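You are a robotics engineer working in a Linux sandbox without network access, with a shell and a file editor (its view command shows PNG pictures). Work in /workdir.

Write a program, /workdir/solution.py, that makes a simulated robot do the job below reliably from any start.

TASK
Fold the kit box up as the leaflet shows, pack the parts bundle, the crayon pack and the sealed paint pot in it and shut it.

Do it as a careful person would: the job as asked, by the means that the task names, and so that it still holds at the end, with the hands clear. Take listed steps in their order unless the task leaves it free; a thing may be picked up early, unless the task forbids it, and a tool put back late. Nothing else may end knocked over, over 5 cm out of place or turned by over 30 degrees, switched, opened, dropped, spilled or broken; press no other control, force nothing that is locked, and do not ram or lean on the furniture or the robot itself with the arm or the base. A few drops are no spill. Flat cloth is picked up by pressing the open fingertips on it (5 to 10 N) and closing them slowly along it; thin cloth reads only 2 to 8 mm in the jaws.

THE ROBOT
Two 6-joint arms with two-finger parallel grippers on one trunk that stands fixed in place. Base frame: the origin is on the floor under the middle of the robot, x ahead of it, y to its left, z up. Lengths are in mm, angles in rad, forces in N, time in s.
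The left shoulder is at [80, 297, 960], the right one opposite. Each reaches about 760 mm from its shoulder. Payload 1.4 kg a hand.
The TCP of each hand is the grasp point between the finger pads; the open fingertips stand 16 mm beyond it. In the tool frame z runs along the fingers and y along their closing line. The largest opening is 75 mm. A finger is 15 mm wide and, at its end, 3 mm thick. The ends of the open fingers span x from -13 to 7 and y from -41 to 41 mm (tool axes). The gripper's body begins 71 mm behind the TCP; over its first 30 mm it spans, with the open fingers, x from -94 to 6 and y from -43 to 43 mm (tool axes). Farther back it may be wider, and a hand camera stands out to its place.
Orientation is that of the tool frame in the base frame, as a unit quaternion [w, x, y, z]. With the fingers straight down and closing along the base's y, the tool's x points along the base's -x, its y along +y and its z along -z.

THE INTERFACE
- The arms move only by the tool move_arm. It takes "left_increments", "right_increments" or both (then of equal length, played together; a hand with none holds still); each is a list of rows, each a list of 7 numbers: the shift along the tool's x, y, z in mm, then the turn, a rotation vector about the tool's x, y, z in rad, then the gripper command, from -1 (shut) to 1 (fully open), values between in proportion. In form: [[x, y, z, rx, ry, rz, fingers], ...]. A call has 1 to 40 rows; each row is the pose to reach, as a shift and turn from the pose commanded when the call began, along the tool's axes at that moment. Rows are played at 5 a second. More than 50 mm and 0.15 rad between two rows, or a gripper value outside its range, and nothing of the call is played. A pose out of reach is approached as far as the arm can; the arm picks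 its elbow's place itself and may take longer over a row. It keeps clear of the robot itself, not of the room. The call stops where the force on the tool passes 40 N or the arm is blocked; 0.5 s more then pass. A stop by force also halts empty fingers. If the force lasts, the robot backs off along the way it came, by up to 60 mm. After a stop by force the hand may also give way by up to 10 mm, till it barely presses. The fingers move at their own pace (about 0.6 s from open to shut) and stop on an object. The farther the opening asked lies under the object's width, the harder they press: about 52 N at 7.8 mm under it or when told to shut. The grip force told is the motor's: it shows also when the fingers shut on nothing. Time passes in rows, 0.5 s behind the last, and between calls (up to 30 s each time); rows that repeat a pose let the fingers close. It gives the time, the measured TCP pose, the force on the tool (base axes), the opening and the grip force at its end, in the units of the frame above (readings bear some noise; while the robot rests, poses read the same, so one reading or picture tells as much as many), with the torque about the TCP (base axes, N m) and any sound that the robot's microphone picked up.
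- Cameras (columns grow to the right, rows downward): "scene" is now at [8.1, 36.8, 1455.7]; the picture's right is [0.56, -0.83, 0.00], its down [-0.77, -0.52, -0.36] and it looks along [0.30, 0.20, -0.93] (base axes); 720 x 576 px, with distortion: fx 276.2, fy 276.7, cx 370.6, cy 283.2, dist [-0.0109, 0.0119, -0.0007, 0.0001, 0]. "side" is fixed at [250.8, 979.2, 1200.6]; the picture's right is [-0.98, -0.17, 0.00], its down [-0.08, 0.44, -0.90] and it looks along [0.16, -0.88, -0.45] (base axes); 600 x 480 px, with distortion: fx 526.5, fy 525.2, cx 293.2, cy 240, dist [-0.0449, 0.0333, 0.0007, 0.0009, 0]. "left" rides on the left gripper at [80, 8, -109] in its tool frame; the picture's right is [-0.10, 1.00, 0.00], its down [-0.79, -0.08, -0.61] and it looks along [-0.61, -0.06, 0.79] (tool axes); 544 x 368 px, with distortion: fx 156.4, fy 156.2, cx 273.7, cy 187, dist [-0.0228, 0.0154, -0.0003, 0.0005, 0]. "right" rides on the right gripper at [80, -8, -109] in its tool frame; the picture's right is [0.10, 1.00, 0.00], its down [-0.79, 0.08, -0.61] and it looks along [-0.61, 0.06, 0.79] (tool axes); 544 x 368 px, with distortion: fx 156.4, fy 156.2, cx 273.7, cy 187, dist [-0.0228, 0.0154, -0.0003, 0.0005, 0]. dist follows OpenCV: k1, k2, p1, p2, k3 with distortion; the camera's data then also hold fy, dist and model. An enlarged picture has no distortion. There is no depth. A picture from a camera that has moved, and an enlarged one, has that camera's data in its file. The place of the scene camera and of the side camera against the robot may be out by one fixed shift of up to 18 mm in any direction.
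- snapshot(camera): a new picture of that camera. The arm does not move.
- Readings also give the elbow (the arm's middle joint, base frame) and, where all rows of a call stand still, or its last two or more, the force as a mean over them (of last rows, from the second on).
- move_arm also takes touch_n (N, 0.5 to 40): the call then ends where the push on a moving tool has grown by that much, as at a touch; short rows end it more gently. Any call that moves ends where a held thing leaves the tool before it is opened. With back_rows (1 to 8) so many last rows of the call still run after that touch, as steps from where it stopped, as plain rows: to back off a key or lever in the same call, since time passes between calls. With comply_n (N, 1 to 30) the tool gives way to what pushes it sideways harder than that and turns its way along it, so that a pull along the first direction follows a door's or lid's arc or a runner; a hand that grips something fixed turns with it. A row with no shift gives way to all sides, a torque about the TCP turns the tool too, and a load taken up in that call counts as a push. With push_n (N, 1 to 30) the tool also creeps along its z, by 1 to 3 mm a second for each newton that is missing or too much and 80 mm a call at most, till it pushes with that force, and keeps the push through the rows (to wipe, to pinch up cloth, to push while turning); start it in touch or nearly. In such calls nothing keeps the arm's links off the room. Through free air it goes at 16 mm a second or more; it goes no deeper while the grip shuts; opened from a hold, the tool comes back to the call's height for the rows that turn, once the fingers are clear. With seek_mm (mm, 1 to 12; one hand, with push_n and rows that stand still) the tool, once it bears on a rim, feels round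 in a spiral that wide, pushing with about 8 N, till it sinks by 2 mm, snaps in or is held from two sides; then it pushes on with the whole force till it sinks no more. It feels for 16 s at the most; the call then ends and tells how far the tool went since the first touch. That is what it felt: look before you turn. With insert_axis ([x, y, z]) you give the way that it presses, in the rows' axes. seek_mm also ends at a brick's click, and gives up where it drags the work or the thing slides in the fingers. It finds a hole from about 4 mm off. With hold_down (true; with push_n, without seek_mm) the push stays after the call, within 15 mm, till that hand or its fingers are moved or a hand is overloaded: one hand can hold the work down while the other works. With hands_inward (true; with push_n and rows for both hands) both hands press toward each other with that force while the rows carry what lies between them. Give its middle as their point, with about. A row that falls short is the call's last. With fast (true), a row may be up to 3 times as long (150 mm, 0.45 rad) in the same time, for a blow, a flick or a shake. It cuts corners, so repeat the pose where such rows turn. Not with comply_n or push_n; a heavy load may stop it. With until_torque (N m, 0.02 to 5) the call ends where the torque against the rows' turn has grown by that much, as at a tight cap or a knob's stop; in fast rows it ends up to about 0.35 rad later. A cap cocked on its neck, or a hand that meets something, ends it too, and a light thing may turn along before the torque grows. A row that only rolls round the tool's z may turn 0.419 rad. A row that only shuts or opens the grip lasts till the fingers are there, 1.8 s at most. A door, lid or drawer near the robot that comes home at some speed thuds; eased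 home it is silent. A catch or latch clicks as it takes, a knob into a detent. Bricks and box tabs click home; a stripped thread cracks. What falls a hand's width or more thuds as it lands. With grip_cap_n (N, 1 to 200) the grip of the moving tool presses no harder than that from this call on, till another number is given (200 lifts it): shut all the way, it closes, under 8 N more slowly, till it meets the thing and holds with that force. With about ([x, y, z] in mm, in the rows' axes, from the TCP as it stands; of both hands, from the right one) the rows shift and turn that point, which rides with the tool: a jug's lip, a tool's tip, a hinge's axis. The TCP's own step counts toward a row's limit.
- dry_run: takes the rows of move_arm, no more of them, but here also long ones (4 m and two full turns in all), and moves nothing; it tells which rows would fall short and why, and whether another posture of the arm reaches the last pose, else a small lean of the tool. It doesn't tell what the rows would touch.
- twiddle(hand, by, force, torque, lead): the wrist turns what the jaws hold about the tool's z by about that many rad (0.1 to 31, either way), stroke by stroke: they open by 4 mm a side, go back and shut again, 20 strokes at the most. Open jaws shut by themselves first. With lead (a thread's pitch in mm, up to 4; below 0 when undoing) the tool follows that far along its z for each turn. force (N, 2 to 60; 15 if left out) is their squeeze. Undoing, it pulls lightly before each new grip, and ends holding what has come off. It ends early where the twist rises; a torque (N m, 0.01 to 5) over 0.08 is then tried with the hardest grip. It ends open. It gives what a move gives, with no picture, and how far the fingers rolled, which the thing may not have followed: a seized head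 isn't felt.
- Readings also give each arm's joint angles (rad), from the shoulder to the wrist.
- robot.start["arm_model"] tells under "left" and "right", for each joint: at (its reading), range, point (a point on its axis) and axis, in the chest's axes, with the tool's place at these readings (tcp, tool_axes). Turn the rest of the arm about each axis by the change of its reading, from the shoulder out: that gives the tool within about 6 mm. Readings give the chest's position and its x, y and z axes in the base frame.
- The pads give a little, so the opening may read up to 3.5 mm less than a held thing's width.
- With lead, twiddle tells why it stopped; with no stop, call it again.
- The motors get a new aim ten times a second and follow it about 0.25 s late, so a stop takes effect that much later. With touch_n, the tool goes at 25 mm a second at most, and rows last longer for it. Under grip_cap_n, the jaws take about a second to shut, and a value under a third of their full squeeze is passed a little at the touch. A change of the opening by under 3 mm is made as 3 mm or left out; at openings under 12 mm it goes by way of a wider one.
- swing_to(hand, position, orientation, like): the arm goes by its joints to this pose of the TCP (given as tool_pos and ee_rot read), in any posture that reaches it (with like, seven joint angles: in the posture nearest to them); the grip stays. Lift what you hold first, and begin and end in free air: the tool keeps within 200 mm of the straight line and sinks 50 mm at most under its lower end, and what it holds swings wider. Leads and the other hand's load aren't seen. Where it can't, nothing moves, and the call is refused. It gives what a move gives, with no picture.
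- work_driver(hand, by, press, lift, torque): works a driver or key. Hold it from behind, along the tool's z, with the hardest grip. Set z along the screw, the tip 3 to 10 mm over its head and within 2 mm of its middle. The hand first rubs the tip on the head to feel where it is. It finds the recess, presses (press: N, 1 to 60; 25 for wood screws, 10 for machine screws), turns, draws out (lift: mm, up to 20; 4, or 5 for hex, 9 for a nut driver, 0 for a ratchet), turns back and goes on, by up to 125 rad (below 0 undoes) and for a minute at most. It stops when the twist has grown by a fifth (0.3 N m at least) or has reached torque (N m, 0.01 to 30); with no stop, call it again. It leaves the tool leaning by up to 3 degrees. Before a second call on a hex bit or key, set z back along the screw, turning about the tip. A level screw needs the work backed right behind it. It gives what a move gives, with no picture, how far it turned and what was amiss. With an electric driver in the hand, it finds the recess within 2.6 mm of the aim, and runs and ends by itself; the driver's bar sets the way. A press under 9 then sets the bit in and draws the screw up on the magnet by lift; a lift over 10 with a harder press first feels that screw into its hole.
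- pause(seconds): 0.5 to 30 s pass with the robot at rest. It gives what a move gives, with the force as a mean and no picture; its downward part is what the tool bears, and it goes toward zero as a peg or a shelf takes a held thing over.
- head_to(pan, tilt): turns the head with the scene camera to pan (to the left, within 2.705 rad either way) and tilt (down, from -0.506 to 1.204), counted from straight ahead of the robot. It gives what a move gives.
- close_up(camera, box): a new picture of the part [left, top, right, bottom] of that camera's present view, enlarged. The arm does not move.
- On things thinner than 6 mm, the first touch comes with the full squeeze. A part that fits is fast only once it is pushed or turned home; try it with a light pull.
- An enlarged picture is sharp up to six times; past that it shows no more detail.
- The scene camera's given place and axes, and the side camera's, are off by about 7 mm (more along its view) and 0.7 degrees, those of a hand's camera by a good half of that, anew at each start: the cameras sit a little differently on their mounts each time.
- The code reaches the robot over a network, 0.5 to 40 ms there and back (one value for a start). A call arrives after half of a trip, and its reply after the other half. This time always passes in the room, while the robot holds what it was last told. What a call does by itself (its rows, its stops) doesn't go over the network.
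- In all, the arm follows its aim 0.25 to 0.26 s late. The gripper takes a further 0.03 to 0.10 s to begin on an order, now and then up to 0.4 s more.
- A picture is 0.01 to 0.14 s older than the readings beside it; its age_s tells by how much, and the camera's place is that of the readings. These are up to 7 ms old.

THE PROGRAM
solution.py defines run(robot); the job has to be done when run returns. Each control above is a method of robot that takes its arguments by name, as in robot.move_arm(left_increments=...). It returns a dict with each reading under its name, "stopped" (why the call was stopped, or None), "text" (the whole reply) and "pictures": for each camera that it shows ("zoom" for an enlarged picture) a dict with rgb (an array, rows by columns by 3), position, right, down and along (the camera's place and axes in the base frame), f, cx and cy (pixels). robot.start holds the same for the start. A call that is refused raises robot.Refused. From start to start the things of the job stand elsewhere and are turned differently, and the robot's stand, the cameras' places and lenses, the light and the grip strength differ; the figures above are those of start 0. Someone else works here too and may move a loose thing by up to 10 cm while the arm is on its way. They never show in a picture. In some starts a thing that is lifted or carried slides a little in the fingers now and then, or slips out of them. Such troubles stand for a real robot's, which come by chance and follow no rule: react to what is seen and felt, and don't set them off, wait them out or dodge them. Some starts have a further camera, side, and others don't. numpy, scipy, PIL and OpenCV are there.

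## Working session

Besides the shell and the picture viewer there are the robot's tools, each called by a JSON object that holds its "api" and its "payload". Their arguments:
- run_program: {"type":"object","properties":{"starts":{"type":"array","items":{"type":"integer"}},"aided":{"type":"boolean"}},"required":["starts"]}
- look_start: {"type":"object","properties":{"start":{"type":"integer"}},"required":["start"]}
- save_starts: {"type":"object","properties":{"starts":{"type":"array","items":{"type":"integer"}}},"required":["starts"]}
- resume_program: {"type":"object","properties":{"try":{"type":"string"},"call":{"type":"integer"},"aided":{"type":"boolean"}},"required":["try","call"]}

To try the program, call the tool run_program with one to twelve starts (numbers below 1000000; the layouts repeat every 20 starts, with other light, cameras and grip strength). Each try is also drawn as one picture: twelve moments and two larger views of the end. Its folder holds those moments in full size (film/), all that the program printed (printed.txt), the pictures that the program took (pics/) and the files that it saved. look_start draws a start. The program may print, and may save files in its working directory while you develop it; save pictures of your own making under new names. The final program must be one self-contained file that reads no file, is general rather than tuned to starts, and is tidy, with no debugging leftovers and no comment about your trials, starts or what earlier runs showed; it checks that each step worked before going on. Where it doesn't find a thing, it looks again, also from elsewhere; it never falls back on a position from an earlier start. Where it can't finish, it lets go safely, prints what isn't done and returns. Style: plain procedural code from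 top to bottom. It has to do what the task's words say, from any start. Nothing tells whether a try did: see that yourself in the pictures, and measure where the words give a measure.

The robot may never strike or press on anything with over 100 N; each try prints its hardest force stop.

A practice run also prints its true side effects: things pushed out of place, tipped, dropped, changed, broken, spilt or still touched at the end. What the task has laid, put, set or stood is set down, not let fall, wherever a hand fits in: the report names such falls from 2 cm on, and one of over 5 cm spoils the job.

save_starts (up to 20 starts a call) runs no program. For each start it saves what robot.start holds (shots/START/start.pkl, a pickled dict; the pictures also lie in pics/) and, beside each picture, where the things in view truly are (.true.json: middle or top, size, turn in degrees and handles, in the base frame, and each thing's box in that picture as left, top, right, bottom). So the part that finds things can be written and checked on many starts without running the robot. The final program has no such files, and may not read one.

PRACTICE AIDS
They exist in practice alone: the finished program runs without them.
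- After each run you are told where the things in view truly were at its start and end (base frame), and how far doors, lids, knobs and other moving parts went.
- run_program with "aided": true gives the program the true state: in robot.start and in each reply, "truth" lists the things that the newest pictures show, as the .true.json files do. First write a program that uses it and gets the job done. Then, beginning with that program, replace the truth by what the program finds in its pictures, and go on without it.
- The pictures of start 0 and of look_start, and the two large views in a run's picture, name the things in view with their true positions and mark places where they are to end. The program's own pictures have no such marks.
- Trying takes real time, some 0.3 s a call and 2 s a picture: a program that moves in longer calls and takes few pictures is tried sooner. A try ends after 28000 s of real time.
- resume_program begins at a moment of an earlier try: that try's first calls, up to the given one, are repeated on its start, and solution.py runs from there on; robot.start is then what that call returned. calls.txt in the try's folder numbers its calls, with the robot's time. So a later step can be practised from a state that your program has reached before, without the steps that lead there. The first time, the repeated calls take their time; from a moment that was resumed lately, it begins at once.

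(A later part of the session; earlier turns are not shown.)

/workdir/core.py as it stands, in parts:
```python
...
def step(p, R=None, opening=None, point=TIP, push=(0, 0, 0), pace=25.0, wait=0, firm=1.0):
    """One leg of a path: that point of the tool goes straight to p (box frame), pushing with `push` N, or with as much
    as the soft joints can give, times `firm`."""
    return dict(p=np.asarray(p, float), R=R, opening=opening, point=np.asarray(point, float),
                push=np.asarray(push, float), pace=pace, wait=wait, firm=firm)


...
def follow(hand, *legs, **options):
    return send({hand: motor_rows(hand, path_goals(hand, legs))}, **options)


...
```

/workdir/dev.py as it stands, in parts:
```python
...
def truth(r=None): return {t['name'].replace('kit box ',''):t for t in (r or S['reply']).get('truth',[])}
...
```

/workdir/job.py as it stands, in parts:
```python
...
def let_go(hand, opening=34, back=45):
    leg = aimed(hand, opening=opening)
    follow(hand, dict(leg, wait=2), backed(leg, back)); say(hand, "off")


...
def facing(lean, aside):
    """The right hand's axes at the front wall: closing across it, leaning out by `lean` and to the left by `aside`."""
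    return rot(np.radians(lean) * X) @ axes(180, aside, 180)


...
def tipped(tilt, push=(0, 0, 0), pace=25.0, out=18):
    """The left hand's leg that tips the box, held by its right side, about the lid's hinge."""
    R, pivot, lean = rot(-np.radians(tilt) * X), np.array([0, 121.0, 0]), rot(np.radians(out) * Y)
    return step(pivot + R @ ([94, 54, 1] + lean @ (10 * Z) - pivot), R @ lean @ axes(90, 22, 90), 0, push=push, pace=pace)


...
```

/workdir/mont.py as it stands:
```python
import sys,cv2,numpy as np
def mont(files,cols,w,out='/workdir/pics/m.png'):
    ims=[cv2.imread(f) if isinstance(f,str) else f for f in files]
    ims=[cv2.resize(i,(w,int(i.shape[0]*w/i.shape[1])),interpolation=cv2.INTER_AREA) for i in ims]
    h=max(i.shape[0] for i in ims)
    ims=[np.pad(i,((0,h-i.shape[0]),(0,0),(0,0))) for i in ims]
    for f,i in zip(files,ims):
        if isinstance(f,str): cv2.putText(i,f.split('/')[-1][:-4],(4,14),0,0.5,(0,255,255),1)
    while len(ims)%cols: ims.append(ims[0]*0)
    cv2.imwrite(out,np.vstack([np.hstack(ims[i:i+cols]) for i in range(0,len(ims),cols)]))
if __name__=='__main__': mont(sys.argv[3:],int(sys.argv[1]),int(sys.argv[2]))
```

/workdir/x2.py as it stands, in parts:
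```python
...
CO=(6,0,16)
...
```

```bash
cd /workdir; cat core.py; cat x2.py; cat dev.py; cat go.py; cat show.sh
```

```text
import re

import numpy as np
import cv2
from scipy.ndimage import map_coordinates
from scipy.optimize import least_squares
from scipy.spatial.transform import Rotation

HANDS = ("left", "right")
X, Y, Z = np.eye(3)

# The arm: lengths in mm, joint limits, and how its soft joints behave.
SIGN = {"left": -1, "right": 1}
BASE = {"left": np.array([60.0, 300, 960]), "right": np.array([60.0, -300, 960])}
LOW = np.array([-2.583, -1.536, 0.035, -1.536, 0.035, -2.059])
HIGH = np.array([3.019, 2.059, 3.054, 1.536, 3.107, 2.059])
UPPER, FORE, BEND, WRIST, TCP_X, TCP_Z = 264.0, 252.25, 0.2402, 74.0, 44.1, 166.4
STIFF = np.array([80.0, 80, 80, 10, 10, 10])
TIP = np.array([0.0, 0, 16])
PARKED, DRAWN_IN = {"left": -1.3, "right": -0.5}, (0, 1.7, 1.3, 1.57, 0)
# Balls (middle in the tool's frame, radius) that hold a hand, and the front edge (x, z) of the shelf that bears the arms.
HAND_BALLS = np.array([(-44, 0, -95, 48), (-44, 0, -166, 45), (80, 8, -109, 20), (0, 0, 0, 25)])
SHELF = (160, 862)
TABLE = 740.0

S = {}


class Stuck(Exception):
    """A step could not be done."""


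def unit(v):
    return np.asarray(v, float) / np.linalg.norm(v)


def rot(v):
    return Rotation.from_rotvec(v).as_matrix()


def rotvec(R):
    return Rotation.from_matrix(R).as_rotvec()


def heading(deg):
    return np.array([np.cos(np.radians(deg)), np.sin(np.radians(deg)), 0])


def axes(camera, lean=0.0, toward=0.0):
    """Tool axes: fingers down, camera on the side `camera`, the hand leaning toward `toward` (degrees)."""
    x = heading(camera)
    return rot(np.radians(lean) * heading(toward + 90)) @ np.column_stack([x, np.cross(-Z, x), -Z])


def chain(hand, q):
    """TCP, tool axes, and a point and the axis of each joint."""
    s = SIGN[hand]
    out = heading(np.degrees(s * q[0]))
    side = np.cross(Z, out)
    pitch = q[1] + q[2] + q[3]
    upper, fore, wrist, x0 = (np.sin(a) * out + np.cos(a) * Z
                              for a in (q[1], q[1] + q[2] - BEND, pitch, pitch + np.pi / 2))
    points = BASE[hand] + np.cumsum([0 * Z, 20 * out, UPPER * upper, FORE * fore, WRIST * wrist, 0 * Z], axis=0)
    z = np.sin(q[4]) * wrist + s * np.cos(q[4]) * side
    x = np.cos(q[5]) * x0 + s * np.sin(q[5]) * np.cross(z, x0)
    R = np.column_stack([x, np.cross(z, x), z])
    return points[4] + TCP_X * x + TCP_Z * z, R, points, np.array([s * Z, side, side, side, s * x0, s * z])


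def solve(hand, p, R):
    """Joint angles for a pose or an array of poses, and the room left to the nearest limit (below 0: out of reach)."""
    s, dot = SIGN[hand], lambda a, b: (a * b).sum(axis=-1)
    x, z = R[..., 0], R[..., 2]
    w = p - TCP_X * x - TCP_Z * z - BASE[hand]
    swing = np.arctan2(w[..., 1], w[..., 0])
    out = np.stack([np.cos(swing), np.sin(swing), 0 * swing], axis=-1)
    pitch = np.arctan2(dot(z, out), z[..., 2]) % (2 * np.pi)
    yaw = np.arcsin(np.clip(np.cross(out, z)[..., 2], -1, 1))
    x0 = np.cos(pitch)[..., None] * out - np.sin(pitch)[..., None] * Z
    roll = np.arctan2(dot(x, np.cross(z, x0)), dot(x, x0))
    a, b = dot(w, out) - 20 - WRIST * np.sin(pitch), w[..., 2] - WRIST * np.cos(pitch)
    span = np.hypot(a, b)
    elbow = np.arccos(np.clip((span ** 2 - UPPER ** 2 - FORE ** 2) / (2 * UPPER * FORE), -1, 0.98))
    shoulder = np.arctan2(a, b) - np.arctan2(FORE * np.sin(elbow), UPPER + FORE * np.cos(elbow))
    q = np.stack([s * swing, shoulder, elbow + BEND, pitch - shoulder - elbow - BEND, np.pi / 2 - s * yaw, s * roll], axis=-1)
    motor = q - S["offset"][hand]
    return q, np.minimum(np.minimum(motor - LOW, HIGH - motor).min(axis=-1), (UPPER + FORE - 8 - span) / 100)


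def drag(q):
    """How far each joint trails its aim, and how far it sags."""
    out = np.clip(q[1], 0, 0.95)
    return (np.radians([0.26, 0.55 + 0.65 * out, 0.55, 0.65, 0.46, 0.4]),
            np.radians([0, 0.45 * out ** 2, 0.13, 0, 0, 0]))


def read_joints(hand):
    return np.delete(S["reply"][hand + "_joint angles"], 2)


def true_joints(hand):
    return read_joints(hand) + S["offset"][hand]


def to_base(p, R):
    RB, tB = S["box"]
    return tB + RB @ p, RB @ R


def to_box(p, R):
    RB, tB = S["box"]
    return RB.T @ (p - tB), RB.T @ R


def where(hand, point=TIP):
    """Where a point of the tool is, in the box's frame."""
    p, R = to_box(*chain(hand, true_joints(hand))[:2])
    return p + R @ point


def anchor(hand):
    """Give the arm an absolute aim at the place where it is, so that later steps are known exactly."""
    q = np.clip(read_joints(hand), LOW + 0.02, HIGH - 0.02)
    p, R = chain(hand, q)[:2]
    S["reply"] = S["robot"].swing_to(hand=hand, position=p.tolist(),
                                     orientation=np.roll(Rotation.from_matrix(R).as_quat(), 1).tolist())
    S["aim"][hand] = q
    S["goal"][hand] = q + S["offset"][hand]
    S["load"][hand] = np.zeros(6)
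    S["lead"][hand] = np.zeros(6)


def bridged(hand, rows):
    """The rows, with more put in between where a step would be too long."""
    last, result = S["aim"][hand], []
    for aim, opening in rows:
        (p0, R0), (p1, R1) = chain(hand, last)[:2], chain(hand, aim)[:2]
        parts = int(max(np.linalg.norm(p1 - p0) / 42, np.linalg.norm(rotvec(R0.T @ R1)) / 0.135)) + 1
        result += [(last + (aim - last) * k / parts, opening) for k in range(1, parts + 1)]
        last = aim
    return result


def send(aims, **options):
    """Play lists of (motor angles, opening), one list for each hand that moves."""
    S["let go"] = False
    while any(aims.values()):
        aims = {hand: bridged(hand, rows) for hand, rows in aims.items() if rows}
        count, call = min(40, max(map(len, aims.values()))), {}
        for hand, rows in aims.items():
            rows = (rows + rows[-1:] * count)[:count]
            p0, R0 = chain(hand, S["aim"][hand])[:2]
            call[hand + "_increments"] = []
            for q, opening in rows:
                p, R = chain(hand, q)[:2]
                call[hand + "_increments"].append([*(R0.T @ (p - p0)).tolist(), *rotvec(R0.T @ R).tolist(),
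                                                   float(np.clip(opening / 37.5 - 1, -1, 1))])
            S["aim"][hand], S["opening"][hand] = rows[-1]
        reply = S["reply"] = S["robot"].move_arm(**call, **options)
        S["clicks"] += reply["text"].count("click")
        if "heard" in reply["text"]: print("   SOUND", [l for l in reply["text"].split("\n") if "heard" in l])  #dev
        stopped, short = reply["stopped"], [hand for hand in aims if hand + " hand out of reach" in reply["text"]]
        if stopped or short:
            print("   !", stopped and stopped[:75], [l[55:330] for l in reply["text"].split("\n") if "out of reach" in l])  #dev
            meant = {key: dict(S[key]) for key in ("goal", "load", "lead")}
            for hand in (aims if stopped else short):
                anchor(hand)
            if short or "left the tool" not in stopped:
                raise Stuck(stopped or "out of reach")
            S.update(meant, **{"let go": True})
            count = min([count] + [int(row) for row in re.findall(r"row (\d+)", stopped)])
            aims = {hand: rows + rows[-1:] for hand, rows in aims.items()}
        aims = {hand: rows[count:] for hand, rows in aims.items()}


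def motor_rows(hand, goals):
    """Motor aims for (true angles, torques, opening): each joint is led by its drag and by its load."""
    rows = []
    for q, load, opening in goals:
        band, sag = drag(q)
        S["lead"][hand] = np.clip(S["lead"][hand] + 6 * (q - S["goal"][hand]), -band, band)
        S["goal"][hand], S["load"][hand] = q, load
        aim = np.clip(q - S["offset"][hand] + S["lead"][hand] - sag + load / STIFF, LOW + 0.01, HIGH - 0.01)
        aim[2] = max(aim[2], BEND + 0.15)
        rows.append((aim, opening))
    return rows


def pose_joints(hand, p, R, point=TIP):
    return solve(hand, *to_base(np.asarray(p, float) - R @ point, R))


def step(p, R=None, opening=None, point=TIP, push=(0, 0, 0), pace=25.0, wait=0, firm=1.0):
    """One leg of a path: that point of the tool goes straight to p (box frame), pushing with `push` N, or with as much
    as the soft joints can give, times `firm`."""
    return dict(p=np.asarray(p, float), R=R, opening=opening, point=np.asarray(point, float),
                push=np.asarray(push, float), pace=pace, wait=wait, firm=firm)


def levers(hand, q, point):
    """The torque (N m) at each joint for a push of 1 N along each of the box's axes, at that point of the tool."""
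    tcp, R, points, spins = chain(hand, q)
    return np.cross(spins, tcp + R @ point - points) @ S["box"][0] / 1000


def path_goals(hand, legs):
    goals = []
    q, load0, opening0 = S["goal"][hand], S["load"][hand], S["opening"][hand]
    for leg in legs:
        p0, R0 = to_box(*chain(hand, q)[:2])
        p0 = p0 + R0 @ leg["point"]
        R1 = R0 if leg["R"] is None else leg["R"]
        opening = opening0 if leg["opening"] is None else leg["opening"]
        q1, room = pose_joints(hand, leg["p"], R1, leg["point"])
        if room < -0.03:
            print("   !", leg["p"].round(), q1.round(2), S["box"][1])  #dev
            raise Stuck(f"the {hand} hand can't reach its work")
        load = levers(hand, q1, leg["point"]) @ leg["push"]
        (tcp, R), bent = chain(hand, q1)[:2], chain(hand, q1 + load / STIFF)
        load /= max(1, np.linalg.norm(bent[0] - tcp) / 122, np.linalg.norm(rotvec(R.T @ bent[1])) / 0.39)
        load *= leg["firm"] * S["firmness"]
        turn = rotvec(R0.T @ R1)
        span = max(np.linalg.norm(leg["p"] - p0), 200 * np.linalg.norm(turn), 100 * np.abs((load - load0) / STIFF).max())
        count = max(1, int(np.ceil(span / leg["pace"])))
        for k in range(1, count + 1):
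            s = k / count
            q = pose_joints(hand, p0 + (leg["p"] - p0) * s, R0 @ rot(turn * s), leg["point"])[0]
            goals.append((q, load0 + (load - load0) * s, opening))
        goals += goals[-1:] * leg["wait"]
        load0, opening0 = load, opening
    return goals


def follow(hand, *legs, **options):
    return send({hand: motor_rows(hand, path_goals(hand, legs))}, **options)


def move(hand, p, R=None, opening=None, point=TIP, push=(0, 0, 0), pace=25.0, wait=0, **options):
    return follow(hand, step(p, R, opening, point, push, pace, wait), **options)


def swing(hand, *postures, opening=None):
    """Go through these true joint angles, joint by joint."""
    q0, goals = S["goal"][hand], []
    for q in postures:
        count = int(np.abs((q - q0) * [1.6, 1.4, 1.2, 1, 1, 1]).max() / 0.12) + 1
        goals += [(q, np.zeros(6), S["opening"][hand] if opening is None else opening) for q in np.linspace(q0, q, count + 1)[1:]]
        q0 = q
    send({hand: motor_rows(hand, goals)})


def settle(hand, within=0.8):
    """In free air: lead each joint on until the tool is where it was sent."""
    for _ in range(3):
        miss = S["goal"][hand] - true_joints(hand)
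        (p0, R0), (p1, R1) = chain(hand, S["goal"][hand])[:2], chain(hand, true_joints(hand))[:2]
        if np.linalg.norm(p1 - p0) < within and np.linalg.norm(rotvec(R0.T @ R1)) < within / 120:
            break
        band, sag = drag(S["goal"][hand])
        lag = S["aim"][hand] + sag - read_joints(hand)
        lead = np.where(miss * lag > 0, np.maximum(np.abs(lag), 0.8 * band), 0.9 * band) * np.sign(miss)
        lead = np.where(np.abs(miss) < 0.0013, 0.5 * lag, lead)
        S["lead"][hand] = np.clip(lead, -1.6 * band, 1.6 * band)
        aim = np.clip(S["goal"][hand] - S["offset"][hand] + S["lead"][hand] - sag, LOW + 0.01, HIGH - 0.01)
        send({hand: [(aim, S["opening"][hand])] * 2})


def width(hand):
    return S["reply"][hand + "_width"]


def aimed(hand, **more):
    """The leg that keeps the hand where it was last sent."""
    p, R = to_box(*chain(hand, S["goal"][hand])[:2])
    return step(p + R @ TIP, R, **more)


def backed(leg, by, **more):
    """That leg, drawn back along the fingers."""
    return dict(leg, p=leg["p"] - by * leg["R"][:, 2], **more)


def toward_shoulder(hand, p):
    """Heading (degrees) and distance from a point of the box's frame to the arm's base."""
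    d = to_box(BASE[hand], np.eye(3))[0] - p
    return np.degrees(np.arctan2(d[1], d[0])), np.hypot(d[0], d[1])


def eased(hand, leg, z):
    """The joints for a leg at height z, leaned and drawn toward the shoulder as far as it takes to get there."""
    back, p = toward_shoulder(hand, leg["p"])[0], np.array([*leg["p"][:2], z])
    ways = [pose_joints(hand, p + max(0, k - 9) * 12 * heading(back),
                        rot(np.radians(4 * min(k, 9)) * heading(back + 90)) @ leg["R"], leg["point"]) for k in range(24)]
    return max(ways, key=lambda way: min(way[1], 0.04))[0]


def lift(hand, height=75):
    leg = aimed(hand)
    swing(hand, *[eased(hand, leg, min(z, height)) for z in np.arange(leg["p"][2] + 40, height + 30, 40)])


def travel(hand, leg, height=75):
    """Up, over at that height, and down to that leg."""
    lift(hand, height)
    anchor(hand)
    q = eased(hand, leg, max(leg["p"][2], height))
    swing(hand, *[np.array([q[0], *DRAWN_IN])] * int(abs(q[0] - S["goal"][hand][0]) > 0.9), q, opening=leg["opening"])
    follow(hand, dict(leg, push=np.zeros(3), pace=25.0, wait=1))


def park(hand):
    if np.abs(S["goal"][hand] - [PARKED[hand], *DRAWN_IN]).max() > 0.15:
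        lift(hand)
        anchor(hand)
        swing(hand, np.array([S["goal"][hand][0], *DRAWN_IN]), np.array([PARKED[hand], *DRAWN_IN]))


def wake(robot):
    S.update(robot=robot, reply=robot.start, aim={}, goal={}, load={}, lead={}, eye={}, angle={}, clicks=0, holds=False, firmness=1.0,
             offset={hand: np.zeros(6) for hand in HANDS}, opening={hand: 75.0 for hand in HANDS},
             box=(np.eye(3), np.array([0, 0, TABLE])))
    for hand in HANDS:
        anchor(hand)
from pack import *
CO=(6,0,16)
def aside_(): return best(*front_stages()[1])
def at_top(aside, wall, lean, push=0, opening=0, radius=32, **more):
    return step([-25, -81.5, CARD / 2] + rot(-np.radians(wall) * X) @ [0, -radius, 0], facing(lean, aside), opening, CO, (0, 0, -push), **more)
def crease_top(aside,z=31,cap=15):
    at = lambda v, z, lean, w, **more: step([-25, v, z], facing(lean, aside), w, (6, -w / 2, 16), **more)
    follow("right", at(-145, 72, 10, 0), at(-165, 85, 10, 75, wait=1)); say("right","above",CO)
    follow("right", at(-165, 32, 10, 75), at(-110, z, 0, 75, pace=15), at(-92, z, 0, 40, pace=8, push=(0,1,-1)), at(-88, z, 0, 20, pace=5, push=(0,1,-1))); say("right","around",CO)
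    settle("right",1.5); say("right","settled",CO)
    follow("right", at(-86, z, 0, 10, pace=5), at(-83, z, 0, 0, pace=5, wait=5), grip_cap_n=cap); say("right","pinched",CO)
    shift_box(np.eye(3), (where("right", CO) - [0, -82.5, 0]) * Y)
    for way in ((70,18,0),(50,32,2),(32,20,8),(15,0,12),(0,-22,12)):
        follow("right", at_top(aside,*way,pace=12)); say("right",f"lay {way} g%.0f"%S['reply']['right_grip_force'],CO)
    pic((0,-80,40),110)
    follow("right", at_top(aside,0,-22,12,wait=20)); say("right","held",CO)
    follow("right", at_top(aside,25,-25,3,pace=12), at_top(aside,50,-20,0,pace=12)); say("right","back",CO)
    let_go("right",30,60)
    pic((0,-80,40),110)
def roll2(aside):
    leg = lambda v, z, w, lean, inward=0, down=0, pace=7, **more: step([-25, v, z], facing(lean, aside), w, (6, w / 2 + 3.3, 16), (0, inward, -down), pace=pace, **more)
    follow("right", leg(-110, 85, 36, 0, pace=25), leg(-145, 75, 36, 20, pace=25), leg(-145, 46, 36, 20, pace=15)); say("right","start",(6,21.3,16))
    for way in ((-100, 48, 36, 20, 2, 0), (-75, 48, 36, 22, 3, 2), (-60, 44, 30, 25, 2, 4)):
        follow("right", leg(*way)); say("right",f"{way}",(6,way[2]/2+3.3,16))
    pic((0,-80,40),110)
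    guide("right", [leg(-58, 32, 30, 12, 0, 10), leg(-56, 24, 30, 4, -1, 9), leg(-57, 14, 28, 0, 0, 7), leg(-59, 4, 24, 0, 0, 4)])
    pic((0,-80,40),110)
def roll2(aside):
    leg = lambda v, z, w, lean, inward=0, down=0, pace=7, **more: step([-25, v, z], facing(lean, aside), w, (6, w / 2 + 3.3, 16), (0, inward, -down), pace=pace, **more)
    follow("right", leg(-110, 85, 36, 0, pace=25), leg(-145, 75, 36, 22, pace=25), leg(-145, 46, 36, 22, pace=15)); say("right","start",(6,21.3,16))
    follow("right", leg(-105, 46, 36, 24, 2, 0), leg(-75, 46, 36, 26, 4, 2)); say("right","swept",(6,21.3,16))
    guide("right", [leg(-58, 43, 34, 26, 7, 3), leg(-51, 41, 33, 26, 8, 4)])
    pic((0,-80,40),110)
    guide("right", [leg(-52, 30, 31, 20, 5, 10), leg(-54, 20, 29, 12, 2, 9), leg(-57, 12, 27, 4, 0, 7), leg(-59, 4, 24, 0, 0, 4)])
    pic((0,-80,40),110)
import pickle,sys,glob,time
from see import *
np.set_printoptions(precision=1,suppress=True,linewidth=170)
def truth(r=None): return {t['name'].replace('kit box ',''):t for t in (r or S['reply']).get('truth',[])}
SH={'left side':'LS','right side':'RS','left front ear':'LFE','right front ear':'RFE','front wall':'FW','wall top':'WT','inner wall':'IW','left back ear':'LBE','right back ear':'RBE','back wall':'BW','lid':'LID','left lid wing':'LW','right lid wing':'RW','lid flap':'FL','flap':'FL','left wing':'LW','right wing':'RW'}
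def angles():
    t=truth(); b=t.get('kit box')
    la=S.setdefault('la',{}); ch=[k for k in SH if k in t and abs(t[k]['now']-la.get(k,0))>1.5]
    la.update({k:t[k]['now'] for k in ch})
    s=' '.join(f"{SH[k]}={t[k]['now']:.0f}" for k in ch)
    if b:
        k=(b['centre'],b['yaw'],b['tilt'])
        if k!=S.get('lastb'): s+=" box %d,%d,%d %d t%s"%(*k[0],k[1],k[2])
        S['lastb']=k
    return s
class Count:
    def __init__(s,robot,n=0): s.robot=robot; s.n=n; s.start=robot.start; s.Refused=robot.Refused
    def __getattr__(s,k):
        f=getattr(s.robot,k)
        def g(**kw):
            s.n+=1; r=f(**kw)
            if 'truth' in r: S.setdefault('tr',{}).update(truth(r))
            return r
        return g
def keep(name='state'):
    S['n']=S['robot'].n; print('KEEP',name,'call',S['n'],'t',S['reply']['clock'],summary())
    pickle.dump({k:v for k,v in S.items() if k not in('robot','told')},open(name+'.pkl','wb'))
def summary():
    t=S.get('tr',{}); b=t.get('kit box')
    return ' '.join(f"{SH[k]}={t[k]['now']:.0f}" for k in SH if k in t and abs(t[k]['now'])>3)+(' box %d,%d %d'%(*b['centre'][:2],b['yaw']) if b else '')
def restore(robot,f):
    a,b=f.split('/'); S.update(pickle.load(open(glob.glob(f'/workdir/runs/{a}*/{b}.pkl')[0],'rb'))); S['robot']=Count(robot,S['n']); S['told']=told_
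def say(h,tag='',point=TIP):
    r=S['reply']; R=to_box(*chain(h,true_joints(h))[:2])[1]
    print(tag,h[0],where(h,point),'lean',np.degrees(np.arcsin(-R[:2,2])).round(0),'F',(S['box'][0].T@r[h+'_wrist_force']).round(0),'w%.1f'%r[h+'_width'],angles())
def pic(p=(0,0,20),half=110,cam='side'):
    if not S.get('pics') or cam not in S['cams']: return
    c=S['cams'][cam]; u,v=project(c,to_base(np.array(p,float),np.eye(3))[0]); H,W=c['rgb'].shape[:2]
    hv=half*H/W; u=np.clip(u,half,W-half); v=np.clip(v,hv,H-hv)
    return S['robot'].close_up(camera=cam,box=[int(u-half),int(v-hv),int(u+half),int(v+hv)])['pictures']['zoom']
def begin(robot):
    wake(Count(robot)); S['cams']=robot.start['pictures']; S['told']=told_
def overlay(cam,fit,k=2):
    R,t,ang,_=fit; view=carried(cam,R.T,-R.T@t)
    im=cv2.resize(cam['rgb'][...,::-1].copy(),None,fx=k,fy=k)
    n,p,w=silhouette(view,ang)
    for q in project(view,folded(n,p,ang)): cv2.circle(im,tuple(((q+.5)*k*16-8).astype(int).tolist()),16,(0,255,0),-1,cv2.LINE_AA,4)
    return im
def told_(hand,picture,free,guesses,fits):
    true={k.replace('lid wing','wing').replace('lid flap','flap'):v['now'] for k,v in S.get('tr',{}).items() if 'now' in v}
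    R,t,ang,n=max(fits,key=lambda f:f[3]); b=S.get('tr',{}).get('kit box'); RB,tB=S['box']
    pickle.dump(dict(cam=in_box_frame(hand,picture),prior=dict(S['angle']),free=free,guesses=guesses,true=true,fits=fits,box=S['box'],hand=hand,tb=b),open(f"look{S['robot'].n:03d}.pkl",'wb'))
    err=(RB.T@(tB+RB@t-[*b['centre'][:2],740]))[:2].round(0) if b else ''
    print(f"  look{S['robot'].n}",hand[0],[f[3] for f in fits],t[:2].round(0),'%.1f'%np.degrees(rotvec(R)[2]),'err',err,' '.join(f'{SH[k]}={ang[k]:.0f}/{true.get(k,np.nan):.0f}' for k in free))
def told_good(name,x,match,cam):
    tr=S.get('tr',{}); t=tr.get(name.replace('paint','sealed paint')); b=tr.get('kit box'); s=''
    if t and b:
        p=rot(-np.radians(b['yaw'])*Z)@(np.array(t['centre'])-[*b['centre'][:2],740]); s='true %s %d'%(p.round(),(t['yaw']-b['yaw'])%180)
    pickle.dump(dict(cam=cam,name=name,x=x,s=s),open(f"good{S['robot'].n:03d}{name[:2]+name[3]}.pkl",'wb'))
    print(f"  good{S['robot'].n}",name,x.round(),'%.2f'%match,s)
"go.py 'python statements' : write solution.py for an experiment"
import sys
body='\n        '.join(sys.argv[1:])
open('/workdir/solution.py','w').write(f'''import sys,traceback; sys.path.insert(0,'/workdir')
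from pack import *
def run(robot):
    try:
        {body}
    except Stuck as e: print('END',e)
    except Exception: traceback.print_exc(file=sys.stdout)
    print('\\n'*1200+' '*1200)
''')
#!/bin/bash
# show.sh pattern [run] : lines of a run's starts (default newest run)
r=${2:-$(ls runs | tail -1 | cut -c1-3)}
for d in runs/${r}*; do echo "== $d"; grep -E "$1" $d/printed.txt | grep -v '^ *$' | sed 's/\. / /g; s/\.\]/]/g; s/\[ */[/g; s/  */ /g; s/,74[0-9] / /; s/ t0$//' | cut -c1-${W:-130}; done
```

```bash
cd /workdir; ls runs | tail -5; cat runs/129*/printed.txt | tail -40; cat solution.py
```

```text
125_start24
126_start24
127_start24
128_start24
129_start24







































                                                                                                                                                                                                                                                                                                                                                                                                                                                                                                                                                                                                                                                                                                                                                                                                                                                                                                                                                                                                                                                                                                                                                                                                                                                
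import sys,traceback; sys.path.insert(0,'/workdir')
from pack import *
def run(robot):
    try:
        import x2; restore(robot,'127/top'); S['pics']=True
        a=x2.aside_(); x2.roll2(a); keep('rolled'); click_home(a)
    except Stuck as e: print('END',e)
    except Exception: traceback.print_exc(file=sys.stdout)
    print('\n'*1200+' '*1200)
```

```bash
cd /workdir; W=170 ./show.sh '.' 129 | head -60; ls runs/129*; ls runs/129*/pics | tail -20; tail -12 runs/129*/calls.txt | cut -c1-400
```

```text
== runs/129_start24
start r [-25 -145.4 44.8] lean [-40 -17] F [-3 2 2] w35.7 
swept r [-25 -67.9 46.8] lean [-40 -20] F [7 -4 -1] w35.7 LFE=88 FW=70 WT=86 IW=3 box 409,167 53
guide [0 -10 -4] [0 -1 -0] r [-26.6 -48.5 46.9] lean [-40 -21] F [3 -6 1] w33.2 LFE=106 RFE=90 FW=89 WT=73 box 408,167 52
guide [0 -9 -4] [0 -2 -1] r [-26.7 -48.9 46.6] lean [-40 -21] F [-1 -5 3] w33.2 
guide [0 -4 -4] [0 -2 -2] r [-26.3 -47.3 44.6] lean [-40 -21] F [2 -8 3] w33.2 LS=82 IW=6
guide [0 -3 -4] [0 -3 -2] r [-26.1 -47.9 44.5] lean [-40 -21] F [3 -7 5] w33.2 
guide [0 -4 -5] [0 -0 -1] r [-27.2 -47.7 35.2] lean [-40 -17] F [1 -6 11] w30.8 LS=85 WT=75 IW=18
guide [0 -4 -4] [0 -1 -2] r [-28 -48.2 34 ] lean [-40 -16] F [0 -5 10] w30.8 
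guide [0 -3 -9] [0 -1 -5] r [-26.6 -50.8 28.8] lean [-40 -10] F [3 -2 10] w30.4 LS=89 IW=32
guide [0 -4 13] [0 -2 -0] r [-38 -50.1 6.7] lean [-37 -9] F [3 -0 8] w28.3 LFE=89 WT=98 IW=45
 ! stopped in row 3 (right hand): the held thing left the tool; the commanded []
guide [0 -0 13] [0 -2 5] r [-38.8 -56.7 -1.3] lean [-37 -3] F [7 -1 3] w25.9 IW=56 box 408,167 53
guide [0 1 10] [0 -2 9] r [-37.5 -57.9 1.6] lean [-38 -2] F [-0 -0 -2] w25.9 box 409,167 53
guide [0 4 1] [0 -1 9] r [-30.6 -62.6 3.3] lean [-39 -0] F [-3 0 0] w24.5 IW=58 box 414,168 54 t1
guide [0 4 -0] [0 -1 9] r [-30.2 -62.8 4.2] lean [-39 -0] F [-3 1 0] w24.8 box 415,168 54 t1
KEEP rolled call 207 t 357.6 LS=90 RS=92 LFE=89 RFE=90 FW=88 WT=98 IW=58 LBE=-10 box 415,168 54
 ! stopped in row 10 (right hand): the held thing left the tool; the commanded []
squeezed r [-30.5 -80.6 0 ] lean [-39 -1] F [-3 -0 4] w8.4 LS=88 WT=70 IW=110 box 413,170 54
wall r [-29.9 -79 1.6] lean [-39 -0] F [-1 -2 -1] w8.4 BW=-1 box 413,171 53 t1
on top r [-23.7 -78.2 39 ] lean [-40 0] F [-0 -0 2] w0.0 IW=106 box 414,170 53 t1
press 9 r [-27.3 -76.7 34.3] lean [-40 -0] F [1 0 7] w0.0 box 414,170 54 t1
 ! stopped in row 4 (right hand): the arm was blocked; the commanded pose is n []
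END stopped in row 4 (right hand): the arm was blocked; the commanded pose is now the measured one
calls.txt
film
film.png
pics
printed.txt
rolled.pkl
solution.py
227_zoom.json
227_zoom.png
234_zoom.json
234_zoom.png
246_zoom.json
246_zoom.png
211 363.3 s move_arm
212 364.4 s move_arm
213 365.9 s move_arm
214 366.7 s swing_to
215 367.8 s move_arm
216 368.7 s move_arm
217 369.6 s move_arm
218 370.6 s move_arm
219 372.1 s move_arm
220 373.6 s move_arm
221 375.4 s move_arm
222 376.1 s swing_to
```

```bash
cd /workdir; W=150 ./show.sh 'squeezed r|^wall r|on top|press [0-9]+ r|SOUND|  !|KEEP front' 123; W=150 ./show.sh 'squeezed r|^wall r|on top|press [0-9]+ r|SOUND|  !|KEEP front' 096;  W=150 ./show.sh 'squeezed r|^wall r|on top|press [0-9]+ r|SOUND|KEEP front' 102; W=150 ./show.sh 'squeezed r|^wall r|on top|press [0-9]+ r|SOUND|KEEP front' 124; python3 mont.py 3 450 runs/129_start24/pics/*zoom.png
```

```text
== runs/123_start27
squeezed r [-27.5 -80.7 2.9] lean [-33 -0] F [-3 -1 5] w8.6 FW=90 WT=71 IW=109 box 387,132 50
wall r [-27.2 -79 3.9] lean [-33 -0] F [-3 0 0] w8.6 box 388,132 50
on top r [-24 -79.5 41.4] lean [-34 0] F [-0 0 3] w0.0 RS=91 WT=78 IW=101 box 388,132 50
 SOUND ['heard: click, click']
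press 9 r [-26 -79.2 38.7] lean [-34 0] F [3 0 8] w0.0 WT=81 IW=98
KEEP front call 232 t 386.0 LS=88 RS=90 LFE=89 RFE=90 FW=89 WT=81 IW=98 LBE=-11 box 387,132 50
== runs/096_start2
 ! stopped in row 2 (right hand): the held thing left the tool; the commanded []
squeezed r [-23.9 -80.5 8.2] lean [-34 -0] F [-3 1 7] w8.6 LS=88 WT=71 IW=109 box 368,148 52
wall r [-23.4 -79 9.2] lean [-34 -1] F [-1 -0 1] w8.5 RS=91 BW=-1 box 367,148 52 t1
on top r [-24 -77.3 40.3] lean [-34 0] F [2 -1 4] w0.0 WT=79 IW=100 box 367,149 52 t1
 SOUND ['heard: click, click']
press 9 r [-26 -77.1 37.8] lean [-34 -0] F [1 0 7] w0.0 WT=81 IW=98
press 16 r [-28.2 -76.8 35.6] lean [-33 -0] F [-0 -0 15] w0.0 box 366,149 52 t1
press 22 r [-28.4 -76.6 35.5] lean [-33 -0] F [0 0 17] w0.0 
KEEP front call 204 t 348.8 LS=88 RS=90 LFE=89 RFE=90 FW=89 WT=81 IW=97 LBE=-12 box 366,149 52
 ! None ['left hand out of reach, approached as far as the arm can: row 5 (row 5: the arm ']
 ! None ['left hand out of reach, approached as far as the arm can: row 5 (row 5: the arm ']
 ! None ['left hand out of reach, approached as far as the arm can: row 5 (row 5: the arm ']
== runs/102_start20
== runs/102_start24
squeezed r [-18.1 -83 9 ] lean [-41 0] F [-2 0 5] w8.4 IW=111
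wall r [-17.2 -79 11 ] lean [-41 -0] F [-0 0 -0] w8.4 BW=-1 box 403,165 53 t1
on top r [-21.7 -78.1 44.8] lean [-41 0] F [-1 1 4] w0.0 LS=84 RS=90 LFE=80 RFE=85 FW=42 WT=43 IW=72 box 396,162 52
press 9 r [-25.3 -76.3 38.1] lean [-40 -0] F [-0 1 7] w0.0 WT=46 IW=76
== runs/102_start27
squeezed r [-1.5 -78.3 17.7] lean [-39 -0] F [-2 -1 4] w8.6 LFE=90 WT=69 IW=111 box 388,139 50
wall r [-1 -79 19] lean [-39 -1] F [1 0 0] w8.6 BW=-1 box 386,140 51 t1
on top r [-21.9 -77.3 43.7] lean [-35 -0] F [0 -0 3] w0.0 LS=85 RS=89 LFE=79 RFE=85 FW=39 WT=47 IW=76 LID=-0 box 379,138 49 t1
press 9 r [-23.6 -76.9 41.1] lean [-34 -0] F [1 1 8] w0.0 
press 16 r [-25.8 -74.2 39.4] lean [-34 -1] F [4 0 14] w0.0 
== runs/102_start32
== runs/124_start24
squeezed r [-25.3 -83.8 3.8] lean [-40 0] F [-6 1 6] w8.8 LS=87 WT=64 IW=116 box 410,176 53
wall r [-24.5 -79 5.4] lean [-40 0] F [-3 1 0] w8.8 BW=-1 box 408,177 53 t1
on top r [-19.5 -79.1 45 ] lean [-42 0] F [-0 1 3] w0.0 LS=85 RS=90 LFE=82 RFE=87 FW=50 WT=37 IW=74 LID=-0 box 402,174 53 t1
press 9 r [-24.4 -76.8 36.9] lean [-40 -0] F [2 0 8] w0.0 WT=41 IW=80
```

View /workdir/pics/m.png

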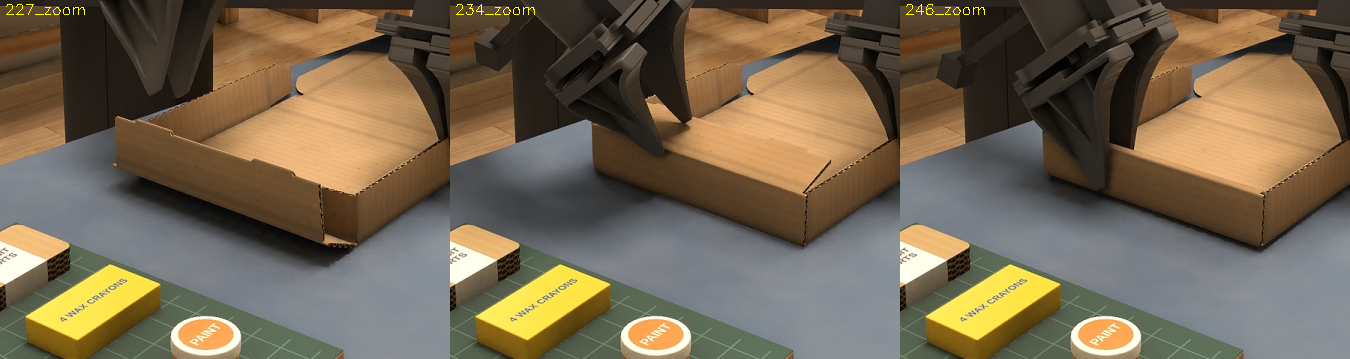

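```bash
cd /workdir; cat >> x2.py <<'E'
def sq(aside):
    leg = lambda z, w, force=0, v=0, **more: step([-25, v - 79, z], facing(0, aside), w, (6, 0, 16), (0, 0, -force), **more)
    g=lambda t: say("right",t+" g%.0f"%S['reply']['right_grip_force'],CO)
    for w in (21,17,13,9.5):
        follow("right", leg(6, w, 0, pace=4, wait=2),grip_cap_n=200); g(f"w{w}")
    follow("right", leg(6, 14, 0, wait=2),leg(20, 14, 0, pace=6)); g("up")
    follow("right", leg(20, 8, 0, wait=4)); g("8")
    for f in (6,12,18):
        follow("right", leg(10, 8, f, pace=4)); g(f"drag {f}")
        if S['clicks']: break
    follow("right", leg(10, 24, 0, wait=3)); g("open")
E
python3 go.py "import x2; restore(robot,'129/rolled'); x2.sq(x2.aside_())"
```

```text
(no output)
```

{"api": "resume_program", "payload": {"try": "129_start24", "call": 207, "aided": true}}

```text
start 24: the program ran to its end; ended at 375 s after 14 calls; force stops 0; side effects: kit box inner is still touched; kit box right side is still touched; picture: runs/130_start24/film.png
truly, at the start (base frame, mm): kit box middle [431.0, 137.0, 741.0], turned 54.0 degrees; parts bundle middle [594.0, -34.0, 755.0], turned 146.0 degrees; kit box inside top [430.0, 138.0, 743.0], turned 54.0 degrees; crayon pack middle [639.0, 33.0, 755.0], turned 146.0 degrees; sealed paint pot middle [684.0, 99.0, 759.0], turned 146.0 degrees; kit box left front ear middle [446.0, -13.0, 741.0], turned to 0.0 degrees (shut 90.0, open 0.0); kit box left side middle [365.0, 46.0, 741.0], turned to 0.0 degrees (shut 90.0, open 0.0); kit box back wall middle [350.0, 196.0, 741.0], turned to -0.0 degrees (shut 90.0, open 0.0); kit box lid middle [274.0, 253.0, 741.0], turned to 0.0 degrees (shut 90.0, open 0.0); kit box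 right back ear middle [418.0, 286.0, 741.0], turned to 0.0 degrees (shut 90.0, open 0.0); kit box right lid wing middle [333.0, 337.0, 741.0], turned to 0.0 degrees (shut 90.0, open 0.0); kit box left lid wing middle [211.0, 171.0, 741.0], turned to 0.0 degrees (shut 90.0, open 0.0); kit box left back ear middle [285.0, 105.0, 741.0], turned to 0.0 degrees (shut 90.0, open 0.0); kit box lid flap middle [201.0, 306.0, 741.0], turned to 0.0 degrees (shut 90.0, open 0.0); kit box right side middle [498.0, 228.0, 741.0], turned to 0.0 degrees (shut 90.0, open 0.0); kit box front wall middle [512.0, 78.0, 741.0], turned to -0.0 degrees (shut 90.0, open 0.0)
truly, at the end (base frame, mm): kit box middle [409.0, 169.0, 741.0], turned 53.0 degrees; parts bundle middle [596.0, -34.0, 755.0], turned 145.0 degrees; kit box inside top [408.0, 170.0, 743.0], turned 53.0 degrees; crayon pack middle [641.0, 32.0, 755.0], turned 146.0 degrees; sealed paint pot middle [686.0, 98.0, 759.0], turned 146.0 degrees; kit box left front ear middle [429.0, 64.0, 761.0], turned to 89.4 degrees (shut 90.0, open 0.0); kit box right back ear middle [386.0, 304.0, 760.0], turned to -2.8 degrees (shut 90.0, open 0.0); kit box front wall middle [475.0, 120.0, 760.0], turned to 89.4 degrees (shut 90.0, open 0.0); kit box inner wall middle [469.0, 125.0, 763.0], turned to 105.3 degrees (shut 90.0, open 0.0); kit box wall top middle [472.0, 122.0, 780.0], turned to 70.5 degrees (shut 90.0, open 0.0); kit box right side middle [465.0, 244.0, 760.0], turned to 92.3 degrees (shut 90.0, open 0.0); kit box left side middle [353.0, 93.0, 760.0], turned to 87.5 degrees (shut 90.0, open 0.0); kit box back wall middle [329.0, 229.0, 741.0], turned to 0.0 degrees (shut 90.0, open 0.0); kit box right front ear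 middle [514.0, 179.0, 759.0], turned to 89.5 degrees (shut 90.0, open 0.0); kit box right lid wing middle [312.0, 370.0, 742.0], turned to 0.8 degrees (shut 90.0, open 0.0); kit box lid middle [253.0, 286.0, 742.0], turned to -0.0 degrees (shut 90.0, open 0.0)
truly, parts that move: kit box left front ear turns from 90 (shut) to 0 (open) degrees: 0 at the start, 0 to 106.9 on the way, 89.4 at the end; kit box left side turns from 90 (shut) to 0 (open) degrees: 0 at the start, 0 to 90.1 on the way, 87.5 at the end; kit box back wall turns from 90 (shut) to 0 (open) degrees: -0 at the start, -0 to 1 on the way, 0 at the end; kit box lid turns from 90 (shut) to 0 (open) degrees: 0 at the start, -0.1 to 0.6 on the way, -0 at the end; kit box right back ear turns from 90 (shut) to 0 (open) degrees: 0 at the start, -2.8 to 0 on the way, -2.8 at the end; kit box right lid wing turns from 90 (shut) to 0 (open) degrees: 0 at the start, 0 to 0.8 on the way, 0.8 at the end; kit box left lid wing turns from 90 (shut) to 0 (open) degrees: 0 at the start, 0 to 0 on the way, 0 at the end; kit box left back ear turns from 90 (shut) to 0 (open) degrees: 0 at the start, 0 to 0 on the way, 0 at the end

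open g0 r [-34.1 -83.5   1.1] lean [-38.   0.] F [-4.  1.  2.] w23.8 IW=105 box 409,169,741 53 t0
```

```bash
cd /workdir; W=170 ./show.sh '.'
```

```text
== runs/130_start24
w21 g18 r [-32.1 -78.9 3.3] lean [-39 -1] F [-2 0 -1] w22.8 WT=92 IW=66
 ! stopped in row 3 (right hand): the held thing left the tool; the commanded []
w17 g6 r [-31 -80.2 4.2] lean [-39 -0] F [-6 -1 -0] w16.8 LS=88 WT=76 IW=92 box 414,168 53 t1
 ! stopped in row 3 (right hand): the held thing left the tool; the commanded []
w13 g2 r [-31 -82.5 4.9] lean [-39 0] F [2 -1 -0] w12.9 WT=71 IW=104 box 414,169 53 t1
w9.5 g5 r [-31.5 -82.8 4.7] lean [-38 0] F [-2 -1 -1] w10.1 IW=108
up g9 r [-33 -82.9 9.1] lean [-38 0] F [1 -0 -4] w13.3 IW=102 box 413,167 53 t1
8 g21 r [-33.3 -82.8 9.8] lean [-38 0] F [2 -2 0] w8.8 IW=110 box 413,167 53 t2
drag 6 g22 r [-34.4 -78.5 -0.4] lean [-38 -0] F [3 -1 6] w8.8 box 410,169 53
drag 12 g21 r [-37 -78.1 -4 ] lean [-38 -1] F [-2 0 12] w8.8 box 409,169 53
drag 18 g21 r [-38.7 -79.2 -5.7] lean [-37 -0] F [0 1 16] w8.8 box 409,169 53
open g0 r [-34.1 -83.5 1.1] lean [-38 0] F [-4 1 2] w23.8 IW=105 box 409,169 53
```

```bash
cd /workdir; cat >> x2.py <<'E'
def sq(aside):
    leg = lambda z, w, force=0, v=0, **more: step([-25, v - 80, z], facing(0, aside), w, (6, 0, 16), (0, 0, -force), **more)
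    g=lambda t: say("right",t+" g%.0f"%S['reply']['right_grip_force'],CO)
    follow("right", *[leg(9, w, -2, pace=4, wait=1) for w in (21,17,13,9)], leg(9, 0, 0, wait=3), grip_cap_n=200); g("hard")
    for w in (6,7,8,9,10):
        follow("right", leg(9, w, 0, wait=5)); g(f"w{w}")
        follow("right", leg(7, w, 12, pace=4, wait=2)); g(f"push")
        if S['clicks']: break
        follow("right", leg(9, 0, 0, wait=3))
    follow("right", leg(9, 24, 0, wait=3)); g("open")
E
python3 go.py "import x2; restore(robot,'129/rolled'); x2.sq(x2.aside_())"
```

```text
(no output)
```

{"api": "resume_program", "payload": {"try": "129_start24", "call": 207, "aided": true}}

```text
start 24: the program ran to its end; ended at 396 s after 23 calls; force stops 0; side effects: kit box inner is still touched; kit box right side is still touched; picture: runs/131_start24/film.png
truly, at the start (base frame, mm): kit box middle [431.0, 137.0, 741.0], turned 54.0 degrees; parts bundle middle [594.0, -34.0, 755.0], turned 146.0 degrees; kit box inside top [430.0, 138.0, 743.0], turned 54.0 degrees; crayon pack middle [639.0, 33.0, 755.0], turned 146.0 degrees; sealed paint pot middle [684.0, 99.0, 759.0], turned 146.0 degrees; kit box left front ear middle [446.0, -13.0, 741.0], turned to 0.0 degrees (shut 90.0, open 0.0); kit box left side middle [365.0, 46.0, 741.0], turned to 0.0 degrees (shut 90.0, open 0.0); kit box back wall middle [350.0, 196.0, 741.0], turned to -0.0 degrees (shut 90.0, open 0.0); kit box lid middle [274.0, 253.0, 741.0], turned to 0.0 degrees (shut 90.0, open 0.0); kit box right back ear middle [418.0, 286.0, 741.0], turned to 0.0 degrees (shut 90.0, open 0.0); kit box right lid wing middle [333.0, 337.0, 741.0], turned to 0.0 degrees (shut 90.0, open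 0.0); kit box left lid wing middle [211.0, 171.0, 741.0], turned to 0.0 degrees (shut 90.0, open 0.0); kit box left back ear middle [285.0, 105.0, 741.0], turned to 0.0 degrees (shut 90.0, open 0.0); kit box lid flap middle [201.0, 306.0, 741.0], turned to 0.0 degrees (shut 90.0, open 0.0); kit box right side middle [498.0, 228.0, 741.0], turned to 0.0 degrees (shut 90.0, open 0.0); kit box front wall middle [512.0, 78.0, 741.0], turned to -0.0 degrees (shut 90.0, open 0.0)
truly, at the end (base frame, mm): kit box middle [410.0, 168.0, 742.0], turned 53.0 degrees; parts bundle middle [596.0, -34.0, 755.0], turned 145.0 degrees; kit box inside top [408.0, 169.0, 743.0], turned 53.0 degrees; crayon pack middle [641.0, 32.0, 755.0], turned 146.0 degrees; sealed paint pot middle [686.0, 98.0, 759.0], turned 146.0 degrees; kit box right back ear middle [386.0, 303.0, 760.0], turned to -2.7 degrees (shut 90.0, open 0.0); kit box left front ear middle [430.0, 64.0, 761.0], turned to 89.2 degrees (shut 90.0, open 0.0); kit box inner wall middle [466.0, 127.0, 764.0], turned to 87.8 degrees (shut 90.0, open 0.0); kit box wall top middle [474.0, 121.0, 780.0], turned to 70.4 degrees (shut 90.0, open 0.0); kit box front wall middle [476.0, 119.0, 760.0], turned to 87.3 degrees (shut 90.0, open 0.0); kit box right side middle [465.0, 243.0, 760.0], turned to 92.3 degrees (shut 90.0, open 0.0); kit box left side middle [353.0, 92.0, 760.0], turned to 87.5 degrees (shut 90.0, open 0.0); kit box back wall middle [329.0, 228.0, 742.0], turned to 0.0 degrees (shut 90.0, open 0.0); kit box right lid wing middle [312.0, 369.0, 742.0], turned to 0.8 degrees (shut 90.0, open 0.0); kit box lid middle [253.0, 285.0, 742.0], turned to -0.0 degrees (shut 90.0, open 0.0); kit box left back ear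 middle [272.0, 148.0, 760.0], turned to -9.4 degrees (shut 90.0, open 0.0)
truly, parts that move: kit box left front ear turns from 90 (shut) to 0 (open) degrees: 0 at the start, 0 to 90 on the way, 89.2 at the end; kit box left side turns from 90 (shut) to 0 (open) degrees: 0 at the start, 0 to 90.1 on the way, 87.5 at the end; kit box back wall turns from 90 (shut) to 0 (open) degrees: -0 at the start, -0 to 1.2 on the way, 0 at the end; kit box lid turns from 90 (shut) to 0 (open) degrees: 0 at the start, 0 to 0.2 on the way, -0 at the end; kit box right back ear turns from 90 (shut) to 0 (open) degrees: 0 at the start, -2.8 to 0 on the way, -2.7 at the end; kit box right lid wing turns from 90 (shut) to 0 (open) degrees: 0 at the start, 0 to 0.8 on the way, 0.8 at the end; kit box left lid wing turns from 90 (shut) to 0 (open) degrees: 0 at the start, 0 to 0 on the way, 0 at the end; kit box left back ear turns from 90 (shut) to 0 (open) degrees: 0 at the start, -9.5 to 0 on the way, -9.4 at the end
 g1 r [-24.5 -80.2  13. ] lean [-40.  -1.] F [-0.  1. -2.] w23.4 FW=87 IW=88 box 410,168,742 53 t0
```

```bash
cd /workdir; W=170 ./show.sh '.'
```

```text
== runs/131_start24
 ! stopped in row 5 (right hand): the held thing left the tool; the commanded []
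hard g40 r [-19.3 -83.4 15.5] lean [-41 0] F [1 -0 -0] w8.8 WT=70 IW=110 box 415,169 53 t1
w6 g22 r [-18.9 -83.2 16.6] lean [-41 0] F [3 -1 0] w8.8 
push g22 r [-25.4 -80.1 5.5] lean [-40 -1] F [1 1 11] w8.8 box 409,169 53
w7 g13 r [-22.1 -81.4 11.7] lean [-41 -0] F [0 -0 -0] w9.1 box 410,169 53
push g13 r [-25.6 -78.1 5.3] lean [-40 -1] F [-3 0 12] w9.1 box 409,169 53
w8 g52 r [-22.2 -82.1 11.7] lean [-41 -0] F [-1 1 -1] w8.4 box 410,169 53
push g51 r [-24.8 -80.2 5.9] lean [-40 -1] F [-2 0 14] w8.4 
w9 g10 r [-22.3 -81.4 12.3] lean [-40 -1] F [6 -0 -0] w9.1 LS=88
 ! stopped in row 3 (right hand): the held thing left the tool; the commanded []
push g9 r [-28.8 -79.3 2.7] lean [-39 -1] F [2 -1 12] w10.1 IW=107 box 409,168 53
w10 g8 r [-25.3 -80.2 11.6] lean [-40 -0] F [1 -2 -0] w10.1 box 410,168 53
 ! stopped in row 3 (right hand): the held thing left the tool; the commanded []
push g7 r [-29.2 -79.7 4.1] lean [-39 -0] F [-3 0 11] w10.1 box 409,168 53
open g1 r [-24.5 -80.2 13 ] lean [-40 -1] F [-0 1 -2] w23.4 FW=87 IW=88 box 410,168 53
```

```bash
cd /workdir; cat >> x2.py <<'E'
def sq(aside):
    leg = lambda z, w, force=0, v=0, **more: step([-25, v - 80, z], facing(0, aside), w, (6, 0, 16), (0, 0, -force), **more)
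    g=lambda t: (say("right",t+" g%.0f"%S['reply']['right_grip_force'],CO), print('    ',[truth()[k]['now'] for k in ('front wall','wall top','inner wall','left side','right side') if k in truth()]))
    say("left","before")
    follow("left", tipped(0, (0, 0, -6), out=3)); say("left","out")
    follow("right", *[leg(6, w, 0, pace=4, wait=1) for w in (21,17,13,9)], leg(6, 0, 0, wait=3), grip_cap_n=200); g("hard")
    follow("right", leg(6, 24, 0, wait=3)); g("open")
    follow("right", *[leg(6, w, 0, pace=4, wait=1) for w in (17,13,9)], leg(6, 0, 0, wait=3), grip_cap_n=200); g("hard")
    let_go("left", 40, 58)
    g("left off")
    follow("right", leg(6, 24, 0, wait=3)); g("open")
    follow("right", leg(6, 0, 0, wait=3)); g("hard")
    follow("right", leg(6, 24, 0, wait=3)); g("open")
E
python3 go.py "import x2; restore(robot,'129/rolled'); x2.sq(x2.aside_())"
```

```text
(no output)
```

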